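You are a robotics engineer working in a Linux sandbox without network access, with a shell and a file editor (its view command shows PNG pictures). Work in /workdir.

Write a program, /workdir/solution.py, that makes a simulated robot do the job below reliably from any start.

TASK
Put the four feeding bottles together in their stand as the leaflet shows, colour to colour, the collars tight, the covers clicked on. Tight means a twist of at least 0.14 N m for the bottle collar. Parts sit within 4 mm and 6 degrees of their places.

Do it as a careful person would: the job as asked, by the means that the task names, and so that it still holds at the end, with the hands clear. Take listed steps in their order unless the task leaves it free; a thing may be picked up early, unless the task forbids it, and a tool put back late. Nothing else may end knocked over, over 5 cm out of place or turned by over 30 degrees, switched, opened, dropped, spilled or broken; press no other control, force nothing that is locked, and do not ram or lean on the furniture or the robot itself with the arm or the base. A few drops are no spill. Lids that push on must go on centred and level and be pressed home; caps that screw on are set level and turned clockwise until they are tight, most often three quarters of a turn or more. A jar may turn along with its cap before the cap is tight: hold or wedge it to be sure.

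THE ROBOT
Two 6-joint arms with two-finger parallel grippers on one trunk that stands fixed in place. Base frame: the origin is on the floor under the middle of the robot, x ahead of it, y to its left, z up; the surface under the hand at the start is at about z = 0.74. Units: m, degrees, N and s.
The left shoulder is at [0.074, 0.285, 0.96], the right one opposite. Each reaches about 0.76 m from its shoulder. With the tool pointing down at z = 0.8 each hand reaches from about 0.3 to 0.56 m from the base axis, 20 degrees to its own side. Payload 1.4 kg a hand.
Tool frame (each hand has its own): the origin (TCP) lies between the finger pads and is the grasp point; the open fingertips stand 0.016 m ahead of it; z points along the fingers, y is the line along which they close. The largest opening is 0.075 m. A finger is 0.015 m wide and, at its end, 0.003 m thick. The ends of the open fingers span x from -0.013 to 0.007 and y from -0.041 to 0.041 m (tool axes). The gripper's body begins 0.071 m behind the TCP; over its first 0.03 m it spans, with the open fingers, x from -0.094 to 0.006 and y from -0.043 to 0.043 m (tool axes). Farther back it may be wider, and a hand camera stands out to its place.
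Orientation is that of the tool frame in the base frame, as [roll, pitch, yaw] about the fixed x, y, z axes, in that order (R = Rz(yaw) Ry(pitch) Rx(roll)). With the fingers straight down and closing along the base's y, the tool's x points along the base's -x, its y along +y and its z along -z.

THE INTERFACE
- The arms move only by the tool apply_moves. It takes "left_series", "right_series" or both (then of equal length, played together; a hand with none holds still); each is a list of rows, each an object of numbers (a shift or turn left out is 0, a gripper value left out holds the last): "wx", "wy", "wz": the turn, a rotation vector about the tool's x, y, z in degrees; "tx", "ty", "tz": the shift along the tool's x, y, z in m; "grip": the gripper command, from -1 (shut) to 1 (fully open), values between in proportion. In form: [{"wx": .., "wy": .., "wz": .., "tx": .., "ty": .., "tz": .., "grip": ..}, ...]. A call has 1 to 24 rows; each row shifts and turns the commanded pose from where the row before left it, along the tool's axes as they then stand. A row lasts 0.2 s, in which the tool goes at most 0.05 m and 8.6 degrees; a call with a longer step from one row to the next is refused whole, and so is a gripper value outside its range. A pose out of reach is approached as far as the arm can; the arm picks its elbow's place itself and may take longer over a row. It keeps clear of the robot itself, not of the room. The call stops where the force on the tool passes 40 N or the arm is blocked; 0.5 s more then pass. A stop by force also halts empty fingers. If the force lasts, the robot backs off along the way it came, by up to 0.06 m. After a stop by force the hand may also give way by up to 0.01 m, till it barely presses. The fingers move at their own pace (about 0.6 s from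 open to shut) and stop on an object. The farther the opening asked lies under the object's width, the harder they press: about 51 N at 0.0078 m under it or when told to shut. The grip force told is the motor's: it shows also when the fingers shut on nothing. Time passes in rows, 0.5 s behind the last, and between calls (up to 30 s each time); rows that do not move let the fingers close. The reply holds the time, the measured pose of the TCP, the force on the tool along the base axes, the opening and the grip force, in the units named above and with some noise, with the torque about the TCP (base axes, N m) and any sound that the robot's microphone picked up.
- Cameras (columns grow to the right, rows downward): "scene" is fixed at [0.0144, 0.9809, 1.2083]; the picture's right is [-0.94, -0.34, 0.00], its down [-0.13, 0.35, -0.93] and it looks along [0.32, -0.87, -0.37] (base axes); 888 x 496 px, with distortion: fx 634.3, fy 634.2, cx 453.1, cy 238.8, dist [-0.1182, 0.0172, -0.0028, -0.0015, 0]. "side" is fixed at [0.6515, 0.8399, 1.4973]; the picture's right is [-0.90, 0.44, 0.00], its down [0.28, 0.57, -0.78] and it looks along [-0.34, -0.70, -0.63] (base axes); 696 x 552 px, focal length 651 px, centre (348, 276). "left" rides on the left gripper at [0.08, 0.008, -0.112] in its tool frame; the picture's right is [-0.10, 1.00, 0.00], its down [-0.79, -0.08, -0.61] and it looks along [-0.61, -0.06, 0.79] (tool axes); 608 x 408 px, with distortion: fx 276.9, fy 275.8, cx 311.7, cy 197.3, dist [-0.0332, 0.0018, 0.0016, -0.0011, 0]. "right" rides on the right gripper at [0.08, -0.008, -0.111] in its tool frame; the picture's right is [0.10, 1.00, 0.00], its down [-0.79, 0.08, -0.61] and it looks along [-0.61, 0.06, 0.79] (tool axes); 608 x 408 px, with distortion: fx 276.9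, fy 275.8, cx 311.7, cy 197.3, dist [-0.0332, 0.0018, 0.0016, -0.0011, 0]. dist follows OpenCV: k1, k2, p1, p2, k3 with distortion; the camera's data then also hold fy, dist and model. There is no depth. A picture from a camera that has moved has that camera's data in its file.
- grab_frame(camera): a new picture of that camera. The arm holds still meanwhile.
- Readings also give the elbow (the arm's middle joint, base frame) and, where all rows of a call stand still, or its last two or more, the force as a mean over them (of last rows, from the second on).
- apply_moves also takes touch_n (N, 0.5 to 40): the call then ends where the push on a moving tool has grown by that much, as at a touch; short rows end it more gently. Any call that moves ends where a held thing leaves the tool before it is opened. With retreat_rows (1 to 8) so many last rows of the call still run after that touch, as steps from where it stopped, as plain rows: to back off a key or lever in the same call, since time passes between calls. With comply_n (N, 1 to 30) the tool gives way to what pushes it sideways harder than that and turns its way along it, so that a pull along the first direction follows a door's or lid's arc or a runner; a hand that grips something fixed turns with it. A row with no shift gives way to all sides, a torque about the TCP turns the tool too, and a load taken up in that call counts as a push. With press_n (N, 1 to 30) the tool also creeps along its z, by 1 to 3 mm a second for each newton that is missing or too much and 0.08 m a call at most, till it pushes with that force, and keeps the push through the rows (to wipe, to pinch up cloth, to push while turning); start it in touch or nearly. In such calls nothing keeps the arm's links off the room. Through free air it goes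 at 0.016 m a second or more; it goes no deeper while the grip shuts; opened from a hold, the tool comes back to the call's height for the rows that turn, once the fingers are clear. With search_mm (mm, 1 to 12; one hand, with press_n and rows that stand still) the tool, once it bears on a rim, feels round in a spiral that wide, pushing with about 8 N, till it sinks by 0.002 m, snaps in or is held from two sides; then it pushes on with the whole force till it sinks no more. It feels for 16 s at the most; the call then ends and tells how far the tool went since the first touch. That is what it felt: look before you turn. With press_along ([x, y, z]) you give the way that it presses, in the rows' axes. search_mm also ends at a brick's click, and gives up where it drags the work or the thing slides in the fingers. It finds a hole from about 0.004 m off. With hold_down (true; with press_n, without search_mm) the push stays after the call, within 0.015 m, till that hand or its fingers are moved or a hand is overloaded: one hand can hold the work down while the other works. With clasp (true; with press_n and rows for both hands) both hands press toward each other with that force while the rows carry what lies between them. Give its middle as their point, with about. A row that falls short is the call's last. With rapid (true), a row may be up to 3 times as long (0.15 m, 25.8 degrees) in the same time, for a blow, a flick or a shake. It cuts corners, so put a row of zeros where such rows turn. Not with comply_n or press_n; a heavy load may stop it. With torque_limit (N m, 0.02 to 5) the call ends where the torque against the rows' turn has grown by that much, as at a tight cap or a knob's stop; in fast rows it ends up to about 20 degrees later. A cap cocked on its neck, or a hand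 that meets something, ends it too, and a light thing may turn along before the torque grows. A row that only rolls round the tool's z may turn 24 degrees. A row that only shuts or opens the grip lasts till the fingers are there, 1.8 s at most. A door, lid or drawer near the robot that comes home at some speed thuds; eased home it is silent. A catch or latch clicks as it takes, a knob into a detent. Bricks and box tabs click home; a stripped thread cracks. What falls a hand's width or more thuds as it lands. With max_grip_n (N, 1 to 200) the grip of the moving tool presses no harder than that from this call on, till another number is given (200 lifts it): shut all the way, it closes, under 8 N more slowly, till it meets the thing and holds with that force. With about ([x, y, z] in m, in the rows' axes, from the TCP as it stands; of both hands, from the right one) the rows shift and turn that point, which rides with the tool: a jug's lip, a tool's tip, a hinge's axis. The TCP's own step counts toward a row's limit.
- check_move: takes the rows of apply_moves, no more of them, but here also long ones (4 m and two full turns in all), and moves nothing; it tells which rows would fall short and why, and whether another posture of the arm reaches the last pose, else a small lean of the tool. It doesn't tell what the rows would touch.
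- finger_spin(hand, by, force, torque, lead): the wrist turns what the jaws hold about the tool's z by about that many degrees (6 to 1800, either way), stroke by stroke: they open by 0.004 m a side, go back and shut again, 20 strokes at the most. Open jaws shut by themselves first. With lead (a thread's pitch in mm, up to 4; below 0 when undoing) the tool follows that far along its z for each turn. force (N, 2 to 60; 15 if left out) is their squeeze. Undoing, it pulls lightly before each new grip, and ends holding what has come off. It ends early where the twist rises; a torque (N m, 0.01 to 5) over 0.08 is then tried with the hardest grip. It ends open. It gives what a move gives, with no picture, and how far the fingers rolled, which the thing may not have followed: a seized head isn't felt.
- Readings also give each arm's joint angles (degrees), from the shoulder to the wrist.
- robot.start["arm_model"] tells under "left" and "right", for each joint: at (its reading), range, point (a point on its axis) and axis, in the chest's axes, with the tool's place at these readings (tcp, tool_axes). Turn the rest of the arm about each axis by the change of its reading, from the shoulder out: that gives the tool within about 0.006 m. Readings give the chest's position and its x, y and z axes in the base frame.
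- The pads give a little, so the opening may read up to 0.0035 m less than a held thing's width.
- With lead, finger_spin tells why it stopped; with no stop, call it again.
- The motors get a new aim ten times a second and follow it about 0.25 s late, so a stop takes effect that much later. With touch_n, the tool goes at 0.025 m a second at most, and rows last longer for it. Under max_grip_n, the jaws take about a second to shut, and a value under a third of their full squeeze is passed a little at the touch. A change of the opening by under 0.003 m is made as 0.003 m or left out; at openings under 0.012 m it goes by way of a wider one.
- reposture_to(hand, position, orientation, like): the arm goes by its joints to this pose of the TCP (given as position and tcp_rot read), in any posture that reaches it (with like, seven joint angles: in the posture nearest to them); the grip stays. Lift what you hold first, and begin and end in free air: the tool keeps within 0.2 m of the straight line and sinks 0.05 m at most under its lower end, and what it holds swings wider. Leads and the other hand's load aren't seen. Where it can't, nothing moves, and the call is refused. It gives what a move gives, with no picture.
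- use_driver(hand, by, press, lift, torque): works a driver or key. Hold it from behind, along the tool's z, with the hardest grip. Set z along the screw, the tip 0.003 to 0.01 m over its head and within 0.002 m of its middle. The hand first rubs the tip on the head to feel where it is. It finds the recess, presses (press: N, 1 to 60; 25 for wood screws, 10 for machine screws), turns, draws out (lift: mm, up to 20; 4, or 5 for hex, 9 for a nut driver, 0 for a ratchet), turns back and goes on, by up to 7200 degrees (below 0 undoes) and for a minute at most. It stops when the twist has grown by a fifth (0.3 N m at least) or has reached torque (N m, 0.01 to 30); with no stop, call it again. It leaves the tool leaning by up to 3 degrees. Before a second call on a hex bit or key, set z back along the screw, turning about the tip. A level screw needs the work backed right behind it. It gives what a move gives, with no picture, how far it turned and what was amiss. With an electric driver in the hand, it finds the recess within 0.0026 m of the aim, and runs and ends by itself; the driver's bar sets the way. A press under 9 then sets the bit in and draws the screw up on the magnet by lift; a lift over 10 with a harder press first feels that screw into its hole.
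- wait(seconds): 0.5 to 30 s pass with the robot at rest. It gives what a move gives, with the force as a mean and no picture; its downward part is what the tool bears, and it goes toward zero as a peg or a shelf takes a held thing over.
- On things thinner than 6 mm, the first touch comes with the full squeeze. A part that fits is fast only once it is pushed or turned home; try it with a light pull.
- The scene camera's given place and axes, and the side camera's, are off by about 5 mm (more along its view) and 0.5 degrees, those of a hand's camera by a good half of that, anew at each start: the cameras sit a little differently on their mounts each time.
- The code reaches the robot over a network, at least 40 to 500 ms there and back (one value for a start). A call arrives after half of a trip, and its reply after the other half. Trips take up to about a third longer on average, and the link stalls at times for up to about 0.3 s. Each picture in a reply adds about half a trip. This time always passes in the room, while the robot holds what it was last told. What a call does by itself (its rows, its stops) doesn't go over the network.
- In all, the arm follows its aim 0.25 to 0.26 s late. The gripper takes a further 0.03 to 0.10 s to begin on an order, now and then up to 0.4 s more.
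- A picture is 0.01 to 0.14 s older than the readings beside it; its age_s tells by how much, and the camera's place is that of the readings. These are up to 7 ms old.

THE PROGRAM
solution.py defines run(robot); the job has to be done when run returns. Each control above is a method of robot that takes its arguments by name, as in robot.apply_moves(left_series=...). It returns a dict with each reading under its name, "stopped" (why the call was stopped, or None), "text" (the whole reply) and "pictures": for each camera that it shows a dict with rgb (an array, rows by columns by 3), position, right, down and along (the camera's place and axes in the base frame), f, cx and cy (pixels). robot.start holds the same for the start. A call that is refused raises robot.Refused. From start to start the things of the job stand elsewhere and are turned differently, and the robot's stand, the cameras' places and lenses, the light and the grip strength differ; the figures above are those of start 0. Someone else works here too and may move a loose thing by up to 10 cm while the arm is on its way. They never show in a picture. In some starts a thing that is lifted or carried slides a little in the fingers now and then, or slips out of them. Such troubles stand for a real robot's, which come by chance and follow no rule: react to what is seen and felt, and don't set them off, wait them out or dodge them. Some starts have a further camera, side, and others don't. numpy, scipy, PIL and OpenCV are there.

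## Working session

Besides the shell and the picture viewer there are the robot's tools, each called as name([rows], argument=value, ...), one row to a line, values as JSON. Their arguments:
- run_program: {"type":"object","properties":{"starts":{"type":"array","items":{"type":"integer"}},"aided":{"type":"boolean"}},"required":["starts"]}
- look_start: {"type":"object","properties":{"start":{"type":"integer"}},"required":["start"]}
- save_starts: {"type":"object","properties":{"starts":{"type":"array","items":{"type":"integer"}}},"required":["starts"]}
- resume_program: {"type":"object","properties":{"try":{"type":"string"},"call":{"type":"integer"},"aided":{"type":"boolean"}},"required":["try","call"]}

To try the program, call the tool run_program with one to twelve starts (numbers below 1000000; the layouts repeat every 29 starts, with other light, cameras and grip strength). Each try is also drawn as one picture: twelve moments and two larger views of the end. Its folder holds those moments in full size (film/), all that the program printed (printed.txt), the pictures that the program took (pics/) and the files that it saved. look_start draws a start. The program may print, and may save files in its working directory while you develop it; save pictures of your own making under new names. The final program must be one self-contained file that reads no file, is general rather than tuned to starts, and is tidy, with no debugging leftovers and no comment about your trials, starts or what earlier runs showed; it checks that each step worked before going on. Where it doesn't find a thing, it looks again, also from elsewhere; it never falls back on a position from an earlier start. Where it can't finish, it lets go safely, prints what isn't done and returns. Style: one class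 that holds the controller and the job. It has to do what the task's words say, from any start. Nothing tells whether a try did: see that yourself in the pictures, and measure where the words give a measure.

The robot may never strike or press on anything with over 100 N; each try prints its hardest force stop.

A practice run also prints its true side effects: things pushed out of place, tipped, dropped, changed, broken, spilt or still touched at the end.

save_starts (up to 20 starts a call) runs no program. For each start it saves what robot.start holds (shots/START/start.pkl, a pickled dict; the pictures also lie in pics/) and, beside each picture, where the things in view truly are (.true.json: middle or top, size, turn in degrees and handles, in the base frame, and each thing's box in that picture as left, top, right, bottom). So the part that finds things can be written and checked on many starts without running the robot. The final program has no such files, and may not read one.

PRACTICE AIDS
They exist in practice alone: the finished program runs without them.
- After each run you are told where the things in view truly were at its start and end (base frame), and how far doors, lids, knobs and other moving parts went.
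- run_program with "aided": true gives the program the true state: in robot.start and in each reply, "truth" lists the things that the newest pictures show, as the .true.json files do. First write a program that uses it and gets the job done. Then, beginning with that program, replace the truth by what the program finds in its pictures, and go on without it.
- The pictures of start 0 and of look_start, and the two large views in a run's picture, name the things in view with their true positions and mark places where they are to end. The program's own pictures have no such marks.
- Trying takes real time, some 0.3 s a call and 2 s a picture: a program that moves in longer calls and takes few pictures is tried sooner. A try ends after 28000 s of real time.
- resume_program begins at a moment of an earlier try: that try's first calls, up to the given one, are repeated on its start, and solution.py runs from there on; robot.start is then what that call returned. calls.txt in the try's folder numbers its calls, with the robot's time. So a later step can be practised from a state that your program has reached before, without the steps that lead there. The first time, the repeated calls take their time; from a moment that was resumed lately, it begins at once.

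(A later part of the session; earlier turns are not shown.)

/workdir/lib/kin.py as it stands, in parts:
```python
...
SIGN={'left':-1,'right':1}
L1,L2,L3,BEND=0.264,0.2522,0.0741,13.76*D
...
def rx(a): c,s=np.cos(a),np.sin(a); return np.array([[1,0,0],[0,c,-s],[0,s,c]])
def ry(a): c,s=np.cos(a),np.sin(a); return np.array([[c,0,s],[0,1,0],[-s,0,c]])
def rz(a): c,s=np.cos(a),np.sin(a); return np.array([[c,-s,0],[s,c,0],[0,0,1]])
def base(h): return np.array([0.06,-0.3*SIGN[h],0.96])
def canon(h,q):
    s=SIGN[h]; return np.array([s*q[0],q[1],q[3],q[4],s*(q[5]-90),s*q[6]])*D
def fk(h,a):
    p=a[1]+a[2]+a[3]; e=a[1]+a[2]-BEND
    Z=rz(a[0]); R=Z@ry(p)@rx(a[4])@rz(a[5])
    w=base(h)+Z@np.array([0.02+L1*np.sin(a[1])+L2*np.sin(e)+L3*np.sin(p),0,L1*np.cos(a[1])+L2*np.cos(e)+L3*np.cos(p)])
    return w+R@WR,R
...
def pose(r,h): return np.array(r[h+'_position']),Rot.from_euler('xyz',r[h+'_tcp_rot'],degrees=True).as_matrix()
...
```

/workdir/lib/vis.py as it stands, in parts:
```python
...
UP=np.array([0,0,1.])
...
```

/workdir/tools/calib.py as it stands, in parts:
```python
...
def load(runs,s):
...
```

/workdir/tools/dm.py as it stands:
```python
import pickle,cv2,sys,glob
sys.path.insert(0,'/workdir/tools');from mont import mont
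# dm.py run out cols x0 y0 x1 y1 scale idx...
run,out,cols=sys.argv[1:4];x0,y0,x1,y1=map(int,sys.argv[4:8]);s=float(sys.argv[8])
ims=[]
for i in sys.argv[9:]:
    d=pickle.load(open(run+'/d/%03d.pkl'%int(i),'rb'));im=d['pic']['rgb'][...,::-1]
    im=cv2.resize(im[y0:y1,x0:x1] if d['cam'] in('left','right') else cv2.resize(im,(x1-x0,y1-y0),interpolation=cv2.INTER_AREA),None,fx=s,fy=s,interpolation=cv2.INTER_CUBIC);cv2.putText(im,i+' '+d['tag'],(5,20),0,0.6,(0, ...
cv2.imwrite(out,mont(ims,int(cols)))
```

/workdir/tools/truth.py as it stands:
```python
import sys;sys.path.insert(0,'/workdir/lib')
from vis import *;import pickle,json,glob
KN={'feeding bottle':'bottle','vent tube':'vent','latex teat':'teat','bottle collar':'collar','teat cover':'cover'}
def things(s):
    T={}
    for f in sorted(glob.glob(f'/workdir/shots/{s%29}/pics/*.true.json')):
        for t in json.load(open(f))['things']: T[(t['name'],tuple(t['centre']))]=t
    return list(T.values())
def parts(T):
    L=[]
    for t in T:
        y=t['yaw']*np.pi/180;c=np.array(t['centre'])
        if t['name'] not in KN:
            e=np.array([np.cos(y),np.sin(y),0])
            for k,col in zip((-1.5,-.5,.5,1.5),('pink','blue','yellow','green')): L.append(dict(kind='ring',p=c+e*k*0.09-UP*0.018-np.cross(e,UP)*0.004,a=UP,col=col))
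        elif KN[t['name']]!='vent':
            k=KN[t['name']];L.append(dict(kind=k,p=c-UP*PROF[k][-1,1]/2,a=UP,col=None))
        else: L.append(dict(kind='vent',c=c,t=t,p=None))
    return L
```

```bash
cd /workdir; cat > tools/kerr.py <<'E'
from calib import *
np.set_printoptions(suppress=True,linewidth=200,precision=2)
data,PR,MK=pickle.load(open('cal2.pkl','rb'))
def axes(h,a):
    p=a[1]+a[2]+a[3]; e=a[1]+a[2]-BEND; Z=rz(a[0]); y=Z[:,1]
    s=base(h)+Z@[0.02,0,0]; el=s+L1*Z@[np.sin(a[1]),0,np.cos(a[1])]; wr=el+L2*Z@[np.sin(e),0,np.cos(e)]; w=wr+L3*Z@[np.sin(p),0,np.cos(p)]
    R=Z@ry(p)@rx(a[4])
    return np.array([base(h),s,el,wr,w,w]),np.array([UP,y,y,y,R[:,0],R[:,2]])
def grav(h,a):
    P,A=axes(h,a);t,R=fk(h,a)
    ms=[(1.5,(P[1]+P[2])/2,1),(1.0,(P[2]+P[3])/2,2),(.45,(P[3]+P[4])/2,3),(.4,P[4]+.02*A[5],4),(.7,P[4]+.09*A[5],5)]
    return np.array([sum(A[j]@np.cross(c-P[j],-9.8*m*UP) for m,c,k in ms if k>=j) for j in range(6)])
def build(s,h,run):
    L,cams=data[s];out=[];prev=None
    for c in cams:
        if c.name!=h or run not in c.f_: continue
        a=canon(h,c.r[h+'_joint angles']);P,A=axes(h,a)
        J=np.vstack([np.c_[-m['g'],-np.cross(m['X']-c.C,m['g'])] for m in c.M]);H=J.T@J/.6**2
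        cov=np.linalg.inv(H)+np.diag([.0003**2]*3+[.0005**2]*3)
        e=np.r_[c.C-c.C0,Rot.from_matrix(c.R@c.R0.T).as_rotvec()]
        Jq=np.vstack([np.cross(A,c.C0-P).T,A.T]);Jm=np.kron(np.eye(2),c.R0)
        out.append(dict(e=e,cov=cov,Jq=Jq,Jm=Jm,a=a,g=grav(h,a),dq=np.sign(a-prev) if prev is not None else np.zeros(6),c=c));prev=a
    return out
if __name__=='__main__':
  for s in data:
    for h in SIGN:
        O=build(s,h,'004')
        E=np.array([o['e'] for o in O]);print(s,h,len(O),'mean',E.mean(0)*[1e3,1e3,1e3,57,57,57],'sd',E.std(0)*[1e3,1e3,1e3,57,57,57])
        for name,fn,ps in(('off',lambda o:np.c_[o['Jq'],o['Jm']],[.05]*6+[.003]*3+[.006]*3),
              ('+grav',lambda o:np.c_[o['Jq'],o['Jm'],o['Jq']*o['g']],[.05]*6+[.003]*3+[.006]*3+[.03]*6),
              ('+dir',lambda o:np.c_[o['Jq'],o['Jm'],o['Jq']*o['g'],o['Jq']*o['dq']],[.05]*6+[.003]*3+[.006]*3+[.03]*6+[.01]*6),
              ('+scale',lambda o:np.c_[o['Jq'],o['Jm'],o['Jq']*o['g'],o['Jq']*(o['a']-[0,.5,1.3,1,0,0])],[.05]*6+[.003]*3+[.006]*3+[.03]*6+[.02]*6),
              ('+sign',lambda o:np.c_[o['Jq'],o['Jm'],o['Jq']*o['g'],o['Jq']*np.tanh(o['g']/.05)],[.05]*6+[.003]*3+[.006]*3+[.03]*6+[.02]*6)):
            W=[np.linalg.cholesky(np.linalg.inv(o['cov'])).T for o in O]
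            A=np.vstack([w@fn(o) for w,o in zip(W,O)]);b=np.concatenate([w@o['e'] for w,o in zip(W,O)])
            x=np.linalg.solve(A.T@A+np.diag(1/np.array(ps)**2),A.T@b);r=np.array([o['e']-fn(o)@x for o in O])
            print('  ',name,'chi %.1f'%np.sqrt(np.mean((b-A@x)**2)),1.48*np.median(np.abs(r),0)*[1e3,1e3,1e3,57,57,57],x[:6]/D,x[6:9]*1e3,x[9:12]/D,x[12:]/D)
E
python3 tools/kerr.py
```

```text
0 left 20 mean [ 0.37 -3.2  -4.58  1.05 -2.2  -1.82] sd [2.69 6.99 3.52 0.45 0.54 0.28]
   off chi 5.7 [5.03 2.61 1.02 0.62 0.59 0.13] [-0.77 -0.84  0.89 -1.66 -1.45  1.06] [1.7  0.66 5.92] [-0.11 -0.26  0.08] []
   +grav chi 4.7 [3.4  2.94 0.89 0.42 0.41 0.11] [-0.79 -2.61 -1.06 -1.41 -1.48  0.9 ] [2.23 0.4  9.03] [ 0.12 -0.38  0.16] [ 0.    0.15  0.39  0.32 -0.29  0.  ]
   +dir chi 4.6 [3.25 3.21 1.01 0.48 0.37 0.11] [-0.81 -2.63 -1.08 -1.55 -1.49  0.9 ] [2.23 0.77 8.63] [ 0.11 -0.37  0.15] [ 0.    0.15  0.43  0.22 -0.74 -0.   -0.01 -0.04 -0.06 -0.02 -0.05 -0.05]
   +scale chi 4.6 [3.41 2.55 0.62 0.43 0.38 0.24] [-0.77 -4.63  0.54 -0.85 -1.53  0.92] [ 2.22 -0.99 10.31] [ 0.12 -0.41  0.11] [ 0.    0.38 -0.02  0.46  0.34  0.    0.13 -1.55  0.16 -0.41  0.59 -0.08]
   +sign chi 4.7 [3.1  2.99 0.85 0.45 0.38 0.11] [-0.8  -2.27 -0.95 -1.48 -1.46  0.9 ] [2.3  0.55 8.75] [ 0.14 -0.35  0.17] [ 0.    0.15  0.41 -0.09  1.56  0.    0.   -0.36 -0.15  0.14 -0.17  0.  ]
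0 right 23 mean [-2.86  0.71  1.1   0.4  -1.14 -1.04] sd [1.11 1.23 1.39 0.39 0.39 0.11]
   off chi 3.8 [2.42 1.9  1.16 0.27 0.23 0.14] [ 0.19 -0.53  1.18 -1.81  0.3   1.13] [-0.72  2.83 -3.74] [-0.05  0.07  0.19] []
   +grav chi 2.9 [1.68 1.95 0.94 0.17 0.2  0.13] [ 0.17 -1.62  0.64 -1.22  0.23  1.13] [-0.91  0.89 -0.52] [-0.04  0.04  0.15] [ 0.    0.08  0.05  0.69  2.24 -0.  ]
   +dir chi 2.9 [1.85 1.92 0.95 0.18 0.18 0.12] [ 0.17 -1.69  0.75 -1.24  0.23  1.14] [-0.93  0.99 -0.63] [-0.05  0.04  0.14] [ 0.    0.09  0.04  0.63  1.99 -0.   -0.01 -0.04 -0.03 -0.03 -0.02 -0.  ]
   +scale chi 2.8 [1.56 1.68 0.96 0.16 0.21 0.17] [ 0.12 -1.86  1.25 -1.32  0.23  1.13] [-0.87  1.04 -0.77] [-0.04  0.04  0.14] [ 0.    0.11 -0.06  0.87  0.63 -0.    0.11 -0.28 -0.03  0.17 -0.85  0.01]
   +sign chi 2.8 [1.5  1.82 0.89 0.2  0.21 0.12] [ 0.17 -1.42  0.85 -1.25  0.21  1.13] [-0.94  0.99 -0.57] [-0.05  0.03  0.14] [ 0.    0.08 -0.01  0.44  1.07 -0.    0.   -0.23  0.14  0.11  0.13 -0.  ]
3 left 22 mean [ 3.2   3.5   3.12 -0.68  1.89 -0.12] sd [1.5  1.87 2.16 1.34 0.4  0.23]
   off chi 5.6 [2.51 3.29 1.61 0.23 0.15 0.06] [ 0.84  1.24 -0.22  0.63  1.18  1.22] [-1.79  5.65 -5.6 ] [ 0.5   0.   -0.52] []
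   +grav chi 4.8 [2.11 3.34 1.39 0.17 0.15 0.1 ] [ 0.82  1.25 -4.2   1.58  1.06  1.11] [-1.32  2.42 -1.66] [ 0.66 -0.14 -0.52] [ 0.   -0.01  0.56  0.45 -3.05 -0.  ]
   +dir chi 4.3 [1.82 2.75 1.28 0.18 0.14 0.13] [ 0.8   1.15 -3.98  1.75  1.09  0.96] [-0.75  2.31 -1.  ] [ 0.55 -0.2  -0.42] [ 0.   -0.    0.5   0.45 -3.33 -0.   -0.12 -0.04 -0.01 -0.05 -0.15 -0.  ]
   +scale chi 4.5 [1.66 2.92 0.62 0.17 0.16 0.18] [ 0.76 -0.05 -3.52  0.62  1.12  1.01] [-1.04  4.26 -3.53] [ 0.64 -0.15 -0.42] [ 0.    0.13  0.54  0.85 -0.89 -0.   -0.25 -1.03  0.23  1.09  1.08 -0.  ]
   +sign chi 4.8 [2.09 3.33 1.43 0.17 0.15 0.1 ] [ 0.82  1.07 -3.62  1.57  1.07  1.11] [-1.32  2.43 -1.69] [ 0.66 -0.14 -0.52] [ 0.   -0.01  0.56  0.39 -3.46 -0.    0.    0.17 -0.58  0.02  0.03 -0.  ]
3 right 22 mean [ 2.8   1.28 -0.96 -3.34  1.45 -3.01] sd [4.85 6.2  4.42 1.26 1.49 0.36]
   off chi 11.0 [2.53 5.87 2.62 0.39 0.35 0.12] [-0.41  2.16 -6.48  7.63  2.87  2.8 ] [  3.11 -13.63  14.97] [-0.21  0.17 -0.1 ] []
   +grav chi 10.3 [2.12 5.69 1.77 0.32 0.21 0.08] [ -0.4    2.67 -10.83   7.55   2.9    2.82] [  2.91 -14.08  15.28] [-0.26  0.13 -0.13] [ 0.   -0.07  0.9   0.11 -5.77 -0.  ]
   +dir chi 9.8 [1.71 5.4  1.88 0.23 0.19 0.23] [-0.32  3.15 -9.56  6.91  2.96  2.81] [  2.76 -12.2   13.01] [-0.26  0.2  -0.06] [ 0.   -0.11  0.74  0.2  -4.89 -0.   -0.22  0.05 -0.1   0.08  0.02  0.02]
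   +scale chi 9.6 [1.82 4.49 1.56 0.32 0.26 0.23] [ -0.11   5.9  -14.31   6.95   2.96   2.85] [  2.52 -13.12  14.34] [-0.28  0.19 -0.07] [ 0.   -0.4   1.5   1.15 -5.97 -0.   -0.51  4.04  1.9   3.06 -1.17  0.01]
   +sign chi 10.0 [2.06 5.97 1.59 0.4  0.19 0.1 ] [-0.46  2.19 -8.83  7.62  2.97  2.73] [  3.09 -14.26  16.31] [-0.1   0.08 -0.13] [ 0.   -0.08  0.78  0.7   9.9  -0.    0.    0.35 -1.41 -0.1  -1.81 -0.  ]
8 left 22 mean [-8.11  0.94 -3.31 -0.7  -2.88 -0.78] sd [2.76 4.46 2.49 0.79 0.67 0.15]
   off chi 9.9 [7.57 6.1  3.72 0.54 0.62 0.14] [-0.09 -2.25  3.11 -3.65  0.61  1.09] [ 1.69 -1.21 -3.21] [-0.14  0.25 -0.26] []
   +grav chi 8.4 [5.56 5.31 2.37 0.43 0.47 0.14] [-0.06 -4.69  2.6  -3.04  0.67  1.03] [ 2.08 -2.77  2.79] [-0.02  0.2  -0.2 ] [0.   0.18 0.09 0.89 3.47 0.  ]
   +dir chi 8.0 [4.98 4.47 2.16 0.43 0.46 0.24] [-0.1  -4.66  2.78 -3.05  0.64  1.08] [ 1.86 -3.06  2.54] [ 0.02  0.23 -0.25] [ 0.    0.18  0.05  0.88  3.22  0.    0.18 -0.04 -0.04 -0.01 -0.01 -0.07]
   +scale chi 7.2 [4.25 4.37 1.78 0.38 0.45 0.31] [ 0.11 -5.18  3.53 -2.49  0.53  1.09] [ 1.47 -2.91  2.07] [ 0.09  0.15 -0.28] [ 0.    0.21 -0.02 -0.28  0.9  -0.    0.7  -1.23 -1.2  -2.31 -0.24 -0.19]
   +sign chi 8.4 [5.53 5.39 2.31 0.36 0.47 0.15] [-0.06 -4.05  2.33 -3.03  0.66  1.04] [ 2.07 -2.8   2.87] [-0.02  0.22 -0.21] [ 0.    0.18  0.07  0.93  7.25  0.    0.   -0.65  0.37 -0.01 -0.33  0.  ]
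8 right 21 mean [ -7.96   5.16 -10.3    1.43  -2.29  -3.39] sd [5.66 4.2  2.56 0.64 0.93 0.2 ]
   off chi 8.8 [3.36 4.67 2.43 0.37 0.58 0.19] [ 0.54 -1.22  5.39 -6.6  -0.34  4.06] [-2.74  7.77 -5.97] [-0.23 -0.18 -0.27] []
   +grav chi 8.1 [3.42 5.25 3.32 0.63 0.37 0.2 ] [ 0.49 -2.04  7.49 -5.21 -0.53  3.88] [-2.56  2.87  0.2 ] [-0.28 -0.39 -0.29] [ 0.    0.04 -0.64  2.07  3.85  0.  ]
   +dir chi 8.0 [3.85 4.5  2.93 0.61 0.31 0.27] [ 0.49 -2.27  6.28 -5.   -0.52  3.83] [-2.42  2.38  0.93] [-0.27 -0.45 -0.24] [ 0.    0.06 -0.42  1.9   3.24  0.    0.08 -0.01  0.11 -0.01 -0.01 -0.03]
   +scale chi 7.0 [3.4  3.83 1.43 0.41 0.33 0.27] [ 0.3  -9.34 13.34 -4.24 -0.47  3.87] [-2.14  1.18  2.26] [-0.26 -0.44 -0.23] [ 0.    0.83 -1.79  1.08  4.01  0.    0.43 -6.69 -1.67 -3.13  1.25  0.07]
   +sign chi 8.0 [3.38 5.   3.17 0.65 0.49 0.21] [ 0.52 -1.7   6.19 -5.21 -0.56  3.93] [-2.68  2.89 -0.15] [-0.32 -0.37 -0.31] [ 0.    0.04 -0.58  2.25 -2.57  0.    0.   -0.27  0.99 -0.1   0.75  0.  ]
```

```bash
cd /workdir; cat > tools/kerr2.py <<'E'
from kerr import *
def feats(o,h):
    c=o['c'];P,R=pose(c.r,h)
    Jt=np.block([[R,np.cross(R.T,c.C0-P).T],[np.zeros((3,3)),R]])
    Jb=np.block([[np.eye(3),np.cross(np.eye(3),c.C0-base(h)).T],[np.zeros((3,3)),np.eye(3)]])
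    o['Jt']=Jt;o['Jb']=Jb
if __name__=='__main__':
 for s in data:
    for h in SIGN:
        O=build(s,h,'004')
        for o in O: feats(o,h)
        print(s,h)
        if s==8 and h=='left':
          for o in O:
            x=np.linalg.solve(o['Jt'],o['e']);R=o['Jt'][:3,:3];print((o['a']/D).round(),R@x[:3]*1e3,x[3:]/D,np.sqrt(np.diag(o['cov']))[[0,3]]*[1e3,57])
        T=[.01]*3+[.08]*3
        for name,fn,ps in(('tool',lambda o:o['Jt'],T),
              ('+off',lambda o:np.c_[o['Jt'],o['Jq']],T+[.03]*6),
              ('+grav',lambda o:np.c_[o['Jt'],o['Jq'],o['Jq']*o['g']],T+[.03]*6+[.03]*6),
              ('+base',lambda o:np.c_[o['Jt'],o['Jq'],o['Jq']*o['g'],o['Jb']],T+[.03]*6+[.03]*6+[.01]*3+[.03]*3)):
            W=[np.linalg.cholesky(np.linalg.inv(o['cov'])).T for o in O]
            A=np.vstack([w@fn(o) for w,o in zip(W,O)]);b=np.concatenate([w@o['e'] for w,o in zip(W,O)])
            x=np.linalg.solve(A.T@A+np.diag(1/np.array(ps)**2),A.T@b);r=np.array([o['e']-fn(o)@x for o in O])
            print('  ',name,'chi %.1f'%np.sqrt(np.mean((b-A@x)**2)),1.48*np.median(np.abs(r),0)*[1e3,1e3,1e3,57,57,57],x[:3]*1e3,x[3:6]/D,x[6:12]/D,x[12:18]/D,x[18:21]*1e3,x[21:]/D)
E
python3 tools/kerr2.py
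```

```text
0 left
   tool chi 13.0 [4.52 4.83 2.62 0.85 1.79 0.19] [-6.77  2.03  4.17] [-0.87 -1.26  2.02] [] [] [] []
   +off chi 5.7 [5.01 2.61 1.02 0.62 0.59 0.13] [-4.44  1.23  4.2 ] [ 0.17 -0.09  0.98] [-0.77 -0.84  0.88 -1.64 -1.45  0.31] [] [] []
   +grav chi 4.7 [3.39 2.92 0.88 0.42 0.41 0.11] [-5.72  3.42  7.26] [0.19 0.14 3.78] [-0.79 -2.62 -1.12 -1.37 -1.48 -2.52] [ 0.    0.15  0.39  0.33 -0.26  0.  ] [] []
   +base chi 1.7 [0.46 0.67 0.43 0.06 0.13 0.14] [-5.43  1.44  3.1 ] [ 0.26 -0.06  1.37] [-0.2   0.23 -0.51 -1.59 -1.61  0.23] [0.   0.05 0.1  0.42 1.61 0.  ] [-5.78 -3.22 -1.4 ] [-0.14 -0.99 -0.2 ]
0 right
   tool chi 8.6 [3.86 1.37 2.16 0.36 1.11 0.19] [-1.89 -0.16 -2.85] [ 0.13 -0.68  1.02] [] [] [] []
   +off chi 3.8 [2.42 1.91 1.15 0.27 0.24 0.14] [-0.1  -0.68 -4.79] [-0.17 -0.04 -0.08] [ 0.19 -0.53  1.18 -1.81  0.3   1.32] [] [] []
   +grav chi 2.9 [1.67 1.93 0.95 0.17 0.2  0.13] [-0.55 -0.21 -1.03] [-0.12 -0.03  0.81] [ 0.17 -1.62  0.64 -1.22  0.23  0.41] [ 0.    0.08  0.06  0.69  2.25 -0.  ] [] []
   +base chi 1.7 [0.51 0.62 0.41 0.09 0.11 0.14] [-0.6  -0.68 -2.94] [-0.14 -0.02  0.56] [-0.03 -0.22 -0.46 -1.2   0.04  0.45] [0.   0.03 0.11 0.53 1.36 0.  ] [-4.41 -0.34 -1.27] [-0.07 -0.36 -0.03]
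3 left
   tool chi 11.9 [4.09 3.36 1.73 0.78 0.86 0.13] [ 2.36  0.07 -1.4 ] [ 1.08  1.69 -0.  ] [] [] [] []
   +off chi 5.6 [2.52 3.31 1.6  0.23 0.15 0.06] [ 0.11 -0.28 -7.29] [0.26 0.53 1.61] [ 0.84  1.24 -0.2   0.6   1.18 -0.8 ] [] [] []
   +grav chi 4.8 [2.07 3.36 1.39 0.17 0.15 0.1 ] [ 0.53  0.94 -2.02] [0.36 0.7  3.08] [ 0.82  1.24 -4.06  1.54  1.06 -2.3 ] [ 0.   -0.01  0.54  0.47 -3.1  -0.  ] [] []
   +base chi 1.3 [0.26 0.46 0.21 0.07 0.07 0.06] [-0.54  0.29 -3.01] [0.19 0.29 0.74] [ 0.2  -0.04 -0.48  1.95  1.26 -0.37] [ 0.    0.04  0.11  0.51  1.5  -0.  ] [ 7.85  0.94 -4.21] [-0.07 -0.62  0.2 ]
3 right
   tool chi 28.0 [7.22 7.8  4.66 2.   3.17 0.31] [ 3.18 -1.05  5.79] [1.97 2.98 2.93] [] [] [] []
   +off chi 11.0 [2.6  5.85 2.6  0.39 0.34 0.12] [ 1.54  4.93 20.14] [-0.09 -0.21  1.81] [-0.42  2.15 -6.52  7.68  2.87  0.8 ] [] [] []
   +grav chi 10.3 [2.17 5.68 1.72 0.32 0.21 0.08] [ 1.59  5.   20.7 ] [-0.05 -0.26  2.3 ] [ -0.4    2.64 -10.72   7.63   2.89   0.34] [ 0.   -0.07  0.86  0.17 -5.72 -0.  ] [] []
   +base chi 7.2 [2.58 1.56 0.79 0.15 0.17 0.11] [ 1.06  3.03 11.75] [ 0.   -0.27  0.78] [ 0.1  -0.27 -4.24  7.37  2.51  2.42] [ 0.    0.1   0.13  0.25  0.87 -0.  ] [ 12.92   0.62 -12.7 ] [ 0.25 -1.12  0.1 ]
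8 left
[ 24.  33.  68.  80.   1. -40.] [-5.28  4.78  1.06] [ 2.88 -1.79  0.86] [0.34 0.05]
[-20.  50.  33.  85.   9.  41.] [-0.88 -1.86  0.83] [-2.09 -2.09  1.36] [0.47 0.06]
[ 7. 27. 79. 84. -0. -7.] [-2.36  3.07 -2.31] [ 1.25 -3.54  0.64] [0.4  0.05]
[-48.  18.  82.  75.   1.  69.] [ -2.36 -11.15  -0.  ] [-2.57 -0.69  0.75] [0.69 0.14]
[-32. -12. 118.  65.   5.  70.] [-0.88 -7.36  2.4 ] [-3.09 -1.05  1.15] [0.5  0.08]
[12. 12. 93. 82.  3. 14.] [-1.83  4.44 -2.11] [-0.2  -3.76  1.02] [0.46 0.05]
[-52.  28.  66.  68. -10. -31.] [-7.27 -7.67 -1.11] [ 1.25 -1.9   0.61] [0.42 0.05]
[-50.  39.  52.  71.  -5. -41.] [-7.42 -7.61 -1.81] [ 1.49 -1.75  0.85] [0.41 0.04]
[ -2.  15.  88.  85.   4. -32.] [-3.25  0.37 -1.75] [ 2.39 -2.77  0.84] [0.41 0.05]
[-21.  48.  36.  86.   7.  85.] [ 0.95 -3.62  2.72] [-3.11 -0.15  1.08] [0.43 0.06]
[ 15.  42.  48.  76.   6. -11.] [-4.5   5.64  2.81] [ 1.27 -2.84  1.18] [0.38 0.04]
[ -9.  -7. 114.  62.  -3. -24.] [-4.17 -0.64  1.86] [ 1.76 -2.75  0.54] [0.37 0.04]
[10. 34. 58. 84. -0. -4.] [-3.48  4.68  0.8 ] [ 0.9  -3.09  0.67] [0.36 0.04]
[-51.  32.  68.  82.  -0.  21.] [-3.75 -8.91 -4.9 ] [-1.04 -2.43  0.68] [0.42 0.06]
[ 11.  18.  88.  68.  -2. -58.] [-4.93  0.81  2.76] [ 3.23 -0.96  0.7 ] [0.35 0.05]
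[-36.  18.  90.  72.  -0.  26.] [-1.92 -5.22 -1.92] [-1.35 -2.59  0.61] [0.41 0.05]
[-8. 31. 67. 81. -0. 62.] [1.35 0.27 1.37] [-2.75 -1.76  0.64] [0.39 0.04]
[30.  7. 94. 69.  2. -2.] [-5.15  7.24  2.21] [ 0.99 -3.22  0.94] [0.38 0.04]
[-16.   3. 111.  42.   2. -22.] [-4.37 -1.17  3.75] [ 1.32 -2.63  1.09] [0.35 0.04]
[ 4. 19. 92. 69.  0.  1.] [-2.67  3.27 -0.15] [ 0.52 -3.34  0.66] [0.34 0.04]
[-48.  13.  91.  60.   2.  20.] [-4.09 -7.82 -0.43] [-1.13 -2.35  1.12] [0.42 0.07]
[  4.  40.  49.  75.   6. -10.] [-3.81  4.81  2.95] [ 0.97 -2.93  1.05] [0.37 0.04]
   tool chi 19.5 [8.26 6.85 3.37 0.86 2.06 0.31] [ 0.26  3.06 -3.22] [ 0.59 -2.33  0.85] [] [] [] []
   +off chi 9.9 [7.57 6.11 3.72 0.54 0.62 0.14] [ 2.41  2.9  -1.97] [-0.03 -0.15  0.12] [-0.09 -2.25  3.1  -3.64  0.61  0.61] [] [] []
   +grav chi 8.4 [5.57 5.31 2.38 0.43 0.47 0.14] [0.2  2.86 4.  ] [-0.03 -0.02  0.07] [-0.06 -4.69  2.49 -3.01  0.67  0.67] [0.   0.18 0.1  0.88 3.49 0.  ] [] []
   +base chi 1.4 [0.31 0.37 0.28 0.04 0.1  0.09] [1.28 1.9  0.15] [-0.06  0.16 -0.32] [ 0.2   0.24 -0.39 -3.16  0.94  1.42] [ 0.    0.05  0.08  0.51  1.6  -0.  ] [-14.21  -0.49   0.31] [ 0.36 -0.95  0.2 ]
8 right
   tool chi 17.5 [5.51 4.92 5.85 0.84 2.48 0.18] [-4.84  2.99  3.72] [ 0.22 -1.97  3.39] [] [] [] []
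   +off chi 8.8 [3.36 4.69 2.43 0.37 0.58 0.19] [-3.23  0.2  -9.91] [ 0.28 -0.26  3.93] [ 0.54 -1.21  5.4  -6.62 -0.34  0.02] [] [] []
   +grav chi 8.1 [3.43 5.25 3.29 0.63 0.37 0.2 ] [-3.27 -0.17 -2.  ] [ 0.46 -0.33  4.  ] [ 0.49 -2.03  7.4  -5.21 -0.53 -0.11] [ 0.    0.04 -0.62  2.05  3.86  0.  ] [] []
   +base chi 6.2 [1.95 1.68 1.68 0.26 0.25 0.11] [-4.   -1.96  2.89] [ 0.44 -0.14  2.33] [ 0.    1.69  5.29 -5.4  -0.87  1.14] [ 0.   -0.06 -0.62  2.62  2.98  0.  ] [-11.38  -1.9    7.35] [ 0.03 -1.04  0.  ]
```

```bash
cd /workdir; cat > tools/kerr3.py <<'E'
from kerr2 import *
G=np.array([0,.05,.1,.5,1.5,0])*D
for s in data:
    for h in SIGN:
        O=build(s,h,'runs')
        for o in O: feats(o,h);o['e']=o['e']-o['Jq']@(G*o['g'])
        print(s,h)
        T=[.003]*3+[.005]*3
        for name,fn,ps in(
              ('base',lambda o:np.c_[o['Jm'],o['Jq'],o['Jb']],T+[.02,.02,.02,.07,.07,.07]+[.02]*3+[.02]*3),
              ('grav',lambda o:np.c_[o['Jm'],o['Jq'],o['Jb'],o['Jq']*o['g']*G],T+[.02,.02,.02,.07,.07,.07]+[.02]*3+[.02]*3+[.5]*6),
              ('sign',lambda o:np.c_[o['Jm'],o['Jq'],o['Jb'],o['Jq']*np.tanh(o['g']/.03)],T+[.02,.02,.02,.07,.07,.07]+[.02]*3+[.02]*3+[.005]*6),
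              ('dir ',lambda o:np.c_[o['Jm'],o['Jq'],o['Jb'],o['Jq']*o['dq']],T+[.02,.02,.02,.07,.07,.07]+[.02]*3+[.02]*3+[.005]*6)):
            W=[np.linalg.cholesky(np.linalg.inv(o['cov'])).T for o in O];k=np.ones(len(O))
            for it in range(8):
                A=np.vstack([q*w@fn(o) for q,w,o in zip(k,W,O)]);b=np.concatenate([q*w@o['e'] for q,w,o in zip(k,W,O)])
                x=np.linalg.solve(A.T@A+np.diag(1/np.array(ps)**2),A.T@b);r=np.array([o['e']-fn(o)@x for o in O])
                chi=np.array([np.sqrt(np.mean((w@e)**2)) for w,e in zip(W,r)]);k=1/np.sqrt(1+(chi/2)**4)
            print('  ',name,'chi %.2f'%np.median(chi),1.48*np.median(np.abs(r),0)*[1e3,1e3,1e3,57,57,57],*((x[:3]*1e3,x[3:6]/D,x[6:12]/D,x[12:15]*1e3,x[15:18]/D) if name=='base' else (x[18:]/(1 if name=='grav' else D),)))
            if name=='base':
                for o,c,e in zip(O,chi,r):
                    if c>3: print('        out',o['c'].f_[-20:],(o['a']/D).round(),np.linalg.solve(o['Jq'],e)/D,o['c'].r[h+'_force'],len(o['c'].M))
E
python3 tools/kerr3.py
```

```text
0 left
   base chi 1.72 [0.58 0.46 0.52 0.06 0.13 0.14] [1.33 1.89 5.69] [-0.1  -0.2  -0.18] [-0.21  0.36 -0.39 -1.78 -1.66  1.63] [-5.98 -3.27 -0.25] [-0.18 -0.99 -0.21]
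        out 004_start0/d/015.pkl [-37.  18.  90.  72.  -1.  26.] [ 0.06 -0.18  0.33 -0.18 -0.13 -0.21] [-1.6, 0.0, 0.4] 8
   grav chi 1.58 [0.45 0.61 0.49 0.06 0.15 0.14] [ 0.    0.05 -0.48 -0.16  0.08  0.  ]
   sign chi 1.61 [0.5  0.39 0.52 0.06 0.12 0.14] [ 0.    0.02 -0.02  0.04  0.02  0.  ]
   dir  chi 1.22 [0.54 0.32 0.47 0.06 0.13 0.06] [-0.09 -0.02  0.    0.02 -0.01 -0.03]
0 right
   base chi 1.60 [0.48 0.56 0.36 0.09 0.08 0.13] [-1.4   1.84 -1.56] [-0.06  0.11  0.12] [-0.05 -0.54 -0.43 -1.06  0.03  0.98] [-4.28 -0.23 -1.48] [-0.12 -0.33 -0.05]
        out 004_start0/d/033.pkl [ 2. 28. 98. 40. -8. 21.] [ 0.11  0.04  0.03 -0.   -0.09 -0.11] [-1.5, 0.1, -0.5] 5
   grav chi 1.56 [0.48 0.58 0.4  0.06 0.09 0.12] [ 0.   -0.32 -0.14 -0.16 -0.15  0.  ]
   sign chi 1.56 [0.48 0.52 0.26 0.08 0.07 0.11] [ 0.   -0.03 -0.02  0.06  0.04  0.  ]
   dir  chi 1.07 [0.52 0.44 0.3  0.08 0.08 0.07] [-0.08 -0.03 -0.03 -0.04 -0.02 -0.01]
3 left
   base chi 1.04 [0.29 0.44 0.2  0.06 0.08 0.06] [ 0.29  3.12 -1.88] [ 0.28 -0.19 -0.14] [ 0.2  -0.26 -0.3   1.9   1.26  0.37] [ 8.05  0.87 -4.19] [-0.06 -0.61  0.2 ]
   grav chi 1.04 [0.26 0.44 0.17 0.06 0.07 0.05] [ 0.   -0.27  0.02  0.05  0.01  0.  ]
   sign chi 1.03 [0.24 0.41 0.24 0.06 0.08 0.06] [ 0.   -0.02 -0.02  0.05  0.    0.  ]
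   dir  chi 1.01 [0.27 0.4  0.22 0.06 0.06 0.07] [-0.05 -0.03 -0.   -0.03 -0.02 -0.02]
3 right
   base chi 1.43 [0.42 0.65 0.47 0.05 0.1  0.1 ] [-0.2  -2.32  0.52] [-0.21 -0.1  -0.05] [ 0.23  0.04 -0.25  3.47  2.55  3.46] [14.36  1.92 -6.28] [ 0.23 -0.95  0.23]
        out 004_start3/d/032.pkl [  8.  66.  27.  76.   2. -16.] [  0.03  -9.46  20.21 -10.52   0.02  -0.07] [-7.5, -1.2, -4.3] 5
        out 004_start3/d/033.pkl [ 2. 26. 94. 53. -7. 20.] [ 0.2  -0.39 -2.58 -0.29 -0.01  0.14] [3.7, -0.4, 0.9] 5
   grav chi 1.35 [0.42 0.59 0.45 0.06 0.08 0.1 ] [ 0.   -0.24 -0.31  0.55  0.11  0.  ]
   sign chi 1.18 [0.43 0.56 0.44 0.04 0.06 0.1 ] [ 0.    0.01 -0.02  0.08  0.04 -0.  ]
   dir  chi 1.09 [0.37 0.62 0.51 0.06 0.1  0.08] [-0.06 -0.03 -0.03 -0.02 -0.02 -0.02]
8 left
   base chi 1.35 [0.34 0.37 0.33 0.04 0.09 0.09] [ 1.81 -0.95 -0.61] [ 0.17  0.06 -0.02] [ 0.2   0.2  -0.49 -3.17  0.94  1.15] [-14.27  -0.5    0.51] [ 0.36 -0.95  0.2 ]
   grav chi 1.34 [0.31 0.35 0.31 0.04 0.09 0.09] [ 0.   -0.07 -0.13 -0.03 -0.    0.  ]
   sign chi 1.31 [0.33 0.33 0.28 0.05 0.09 0.09] [ 0.    0.01 -0.03  0.03  0.   -0.  ]
   dir  chi 1.19 [0.3  0.46 0.23 0.04 0.08 0.08] [-0.02 -0.02 -0.    0.01 -0.03 -0.04]
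8 right
   base chi 1.55 [0.67 0.5  0.49 0.05 0.16 0.1 ] [-1.41  1.87  6.28] [ 0.   -0.1  -0.01] [-0.03  0.02  0.11 -3.05 -0.76  3.4 ] [-10.2   -2.64  -2.75] [-0.11 -1.08 -0.03]
        out 004_start8/d/026.pkl [ -2.  31.  75.  53.  -9. -81.] [-0.12  0.01 -0.08 -0.18 -0.13 -0.11] [-1.9, -0.4, 0.1] 6
        out 004_start8/d/032.pkl [  8.  69.  23.  86.   2. -16.] [ 0.   -5.02  8.53 -5.09 -0.09 -0.1 ] [6.8, 1.4, -0.2] 7
        out 004_start8/d/033.pkl [ 2. 26. 99. 40. -8. 21.] [ 0.21 -0.22  2.72 -0.17  0.11 -0.02] [-3.3, -0.5, -0.6] 5
   grav chi 1.49 [0.43 0.42 0.45 0.05 0.15 0.09] [ 0.   -0.42 -0.49 -0.17 -0.24  0.  ]
   sign chi 1.48 [0.61 0.66 0.54 0.06 0.16 0.1 ] [0.   0.   0.01 0.   0.05 0.  ]
   dir  chi 1.03 [0.43 0.31 0.59 0.05 0.1  0.07] [-0.09 -0.03  0.   -0.02 -0.03 -0.01]
```

```bash
cd /workdir; python3 - <<'E'
import sys;sys.path.insert(0,'tools')
from calib import *
np.set_printoptions(suppress=True,linewidth=200,precision=1)
for s in(0,3,8):
    out=[]
    for i in range(44):
        d=pickle.load(open(f'runs/004_start{s}/d/%03d.pkl'%i,'rb'));h=d['cam'];P,R=pose(d['r'],h)
        out.append(np.linalg.norm(P+R@[.0804,-.008*SIGN[h],-.1115]-d['pic']['position'])*1e3)
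        if i in(31,32,33):print(s,i,d['r']['right_joint angles'],P*1e3,d['pic']['age_s'],d['r']['time_s'],R.T@(d['pic']['position']-P)*1e3)
    print(np.array(out))
    print(open(f'runs/004_start{s}/printed.txt').read().count('STOP'))
E
grep -n "right 1[012] " runs/004_start0/printed.txt;  sed -n 96,106p runs/004_start3/calls.txt; python3 tools/dm.py runs/004_start3 v/a.png 3 0 0 608 408 1 31 32 33
```

```text
0 31 [42.6, 10.4, 0.0, 111.4, 56.5, 89.4, -73.1] [ 309.4 -125.3  900.2] 0.102 140.7 [  79.7   -8.  -112. ]
0 32 [8.0, 68.5, 0.0, 20.5, 87.8, 91.9, -15.9] [ 538.6 -250.4  878.7] 0.09 145.1 [  80.3   -7.5 -111.9]
0 33 [2.1, 28.5, 0.0, 97.9, 40.2, 81.9, 20.6] [ 451.7 -247.3  855.3] 0.093 148.4 [  80.3   -7.5 -112. ]
[1.1 1.1 0.6 1.4 1.2 0.9 0.7 0.4 0.9 1.  0.5 0.7 0.7 0.9 1.  1.  0.9 1.2 0.5 0.9 1.  0.6 0.6 0.5 1.  0.7 1.1 1.  0.9 0.9 0.8 0.9 0.6 0.8 0.5 0.8 1.  0.9 0.5 0.7 0.7 0.9 0.8 0.9]
0
3 31 [42.6, 10.4, 0.0, 111.3, 56.7, 89.5, -72.8] [ 309.4 -126.   900.7] 0.036 138.8 [  80.3   -8.  -112.1]
3 32 [8.2, 65.8, 0.0, 27.0, 76.0, 91.6, -15.8] [ 570.4 -243.4  872.2] 0.039 143.6 [  79.4   -8.1 -111.9]
3 33 [2.0, 26.3, 0.0, 94.4, 52.7, 83.1, 20.1] [ 423.4 -252.1  883.1] 0.017 146.9 [  79.7   -7.4 -111.9]
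[1.4 0.9 1.3 1.  0.8 1.3 1.  1.4 1.6 0.7 1.2 1.2 1.4 0.5 1.6 0.9 1.2 1.3 1.4 1.3 0.6 1.3 1.2 0.9 0.9 1.1 0.6 0.4 0.6 0.7 0.6 0.6 1.  1.  0.9 0.9 0.8 0.7 0.9 0.7 1.  0.8 0.7 0.4]
0
8 31 [42.7, 10.8, 0.0, 110.9, 56.7, 89.5, -73.1] [ 310.6 -124.3  900.9] 0.112 129.3 [  80.4   -7.8 -111.9]
8 32 [8.0, 68.7, 0.0, 23.4, 86.1, 92.0, -15.8] [ 536.1 -250.7  865.9] 0.113 133.6 [  79.9   -8.4 -111.8]
8 33 [2.0, 26.2, 0.0, 99.0, 40.1, 81.7, 20.7] [ 449.8 -247.1  865.2] 0.126 136.6 [  79.8   -8.1 -112.3]
[1.2 1.1 1.1 0.7 1.1 1.5 1.2 1.  1.1 0.6 1.4 1.2 1.2 0.7 1.1 1.5 1.3 1.3 1.1 1.3 1.  1.4 0.7 0.5 0.5 0.8 0.5 0.4 0.7 0.5 0.9 0.4 0.7 1.  1.  1.  0.5 0.4 0.4 0.5 0.7 0.4 0.8 0.9]
0
32:right 10 [ 1.1 -0.3 -0.5] [-0.1 -0.1  0.4] [1.2, 0.2, 0.5]
33:right 11 [-0.2 -0.6  4.7] [ 0.1 -0.1 -0.1] [1.4, 1.2, 0.5]
34:right 12 [-1.5 -0.6 -8.5] [-0.1  0.9  0. ] [-1.5, 0.1, -0.5]
96 136.6 s grab_frame
97 137.6 s apply_moves
98 138.8 s wait
99 138.9 s grab_frame
100 142.4 s apply_moves
101 143.6 s wait
102 143.7 s grab_frame
103 145.7 s apply_moves
104 146.9 s wait
105 147.1 s grab_frame
106 149.9 s apply_moves
```

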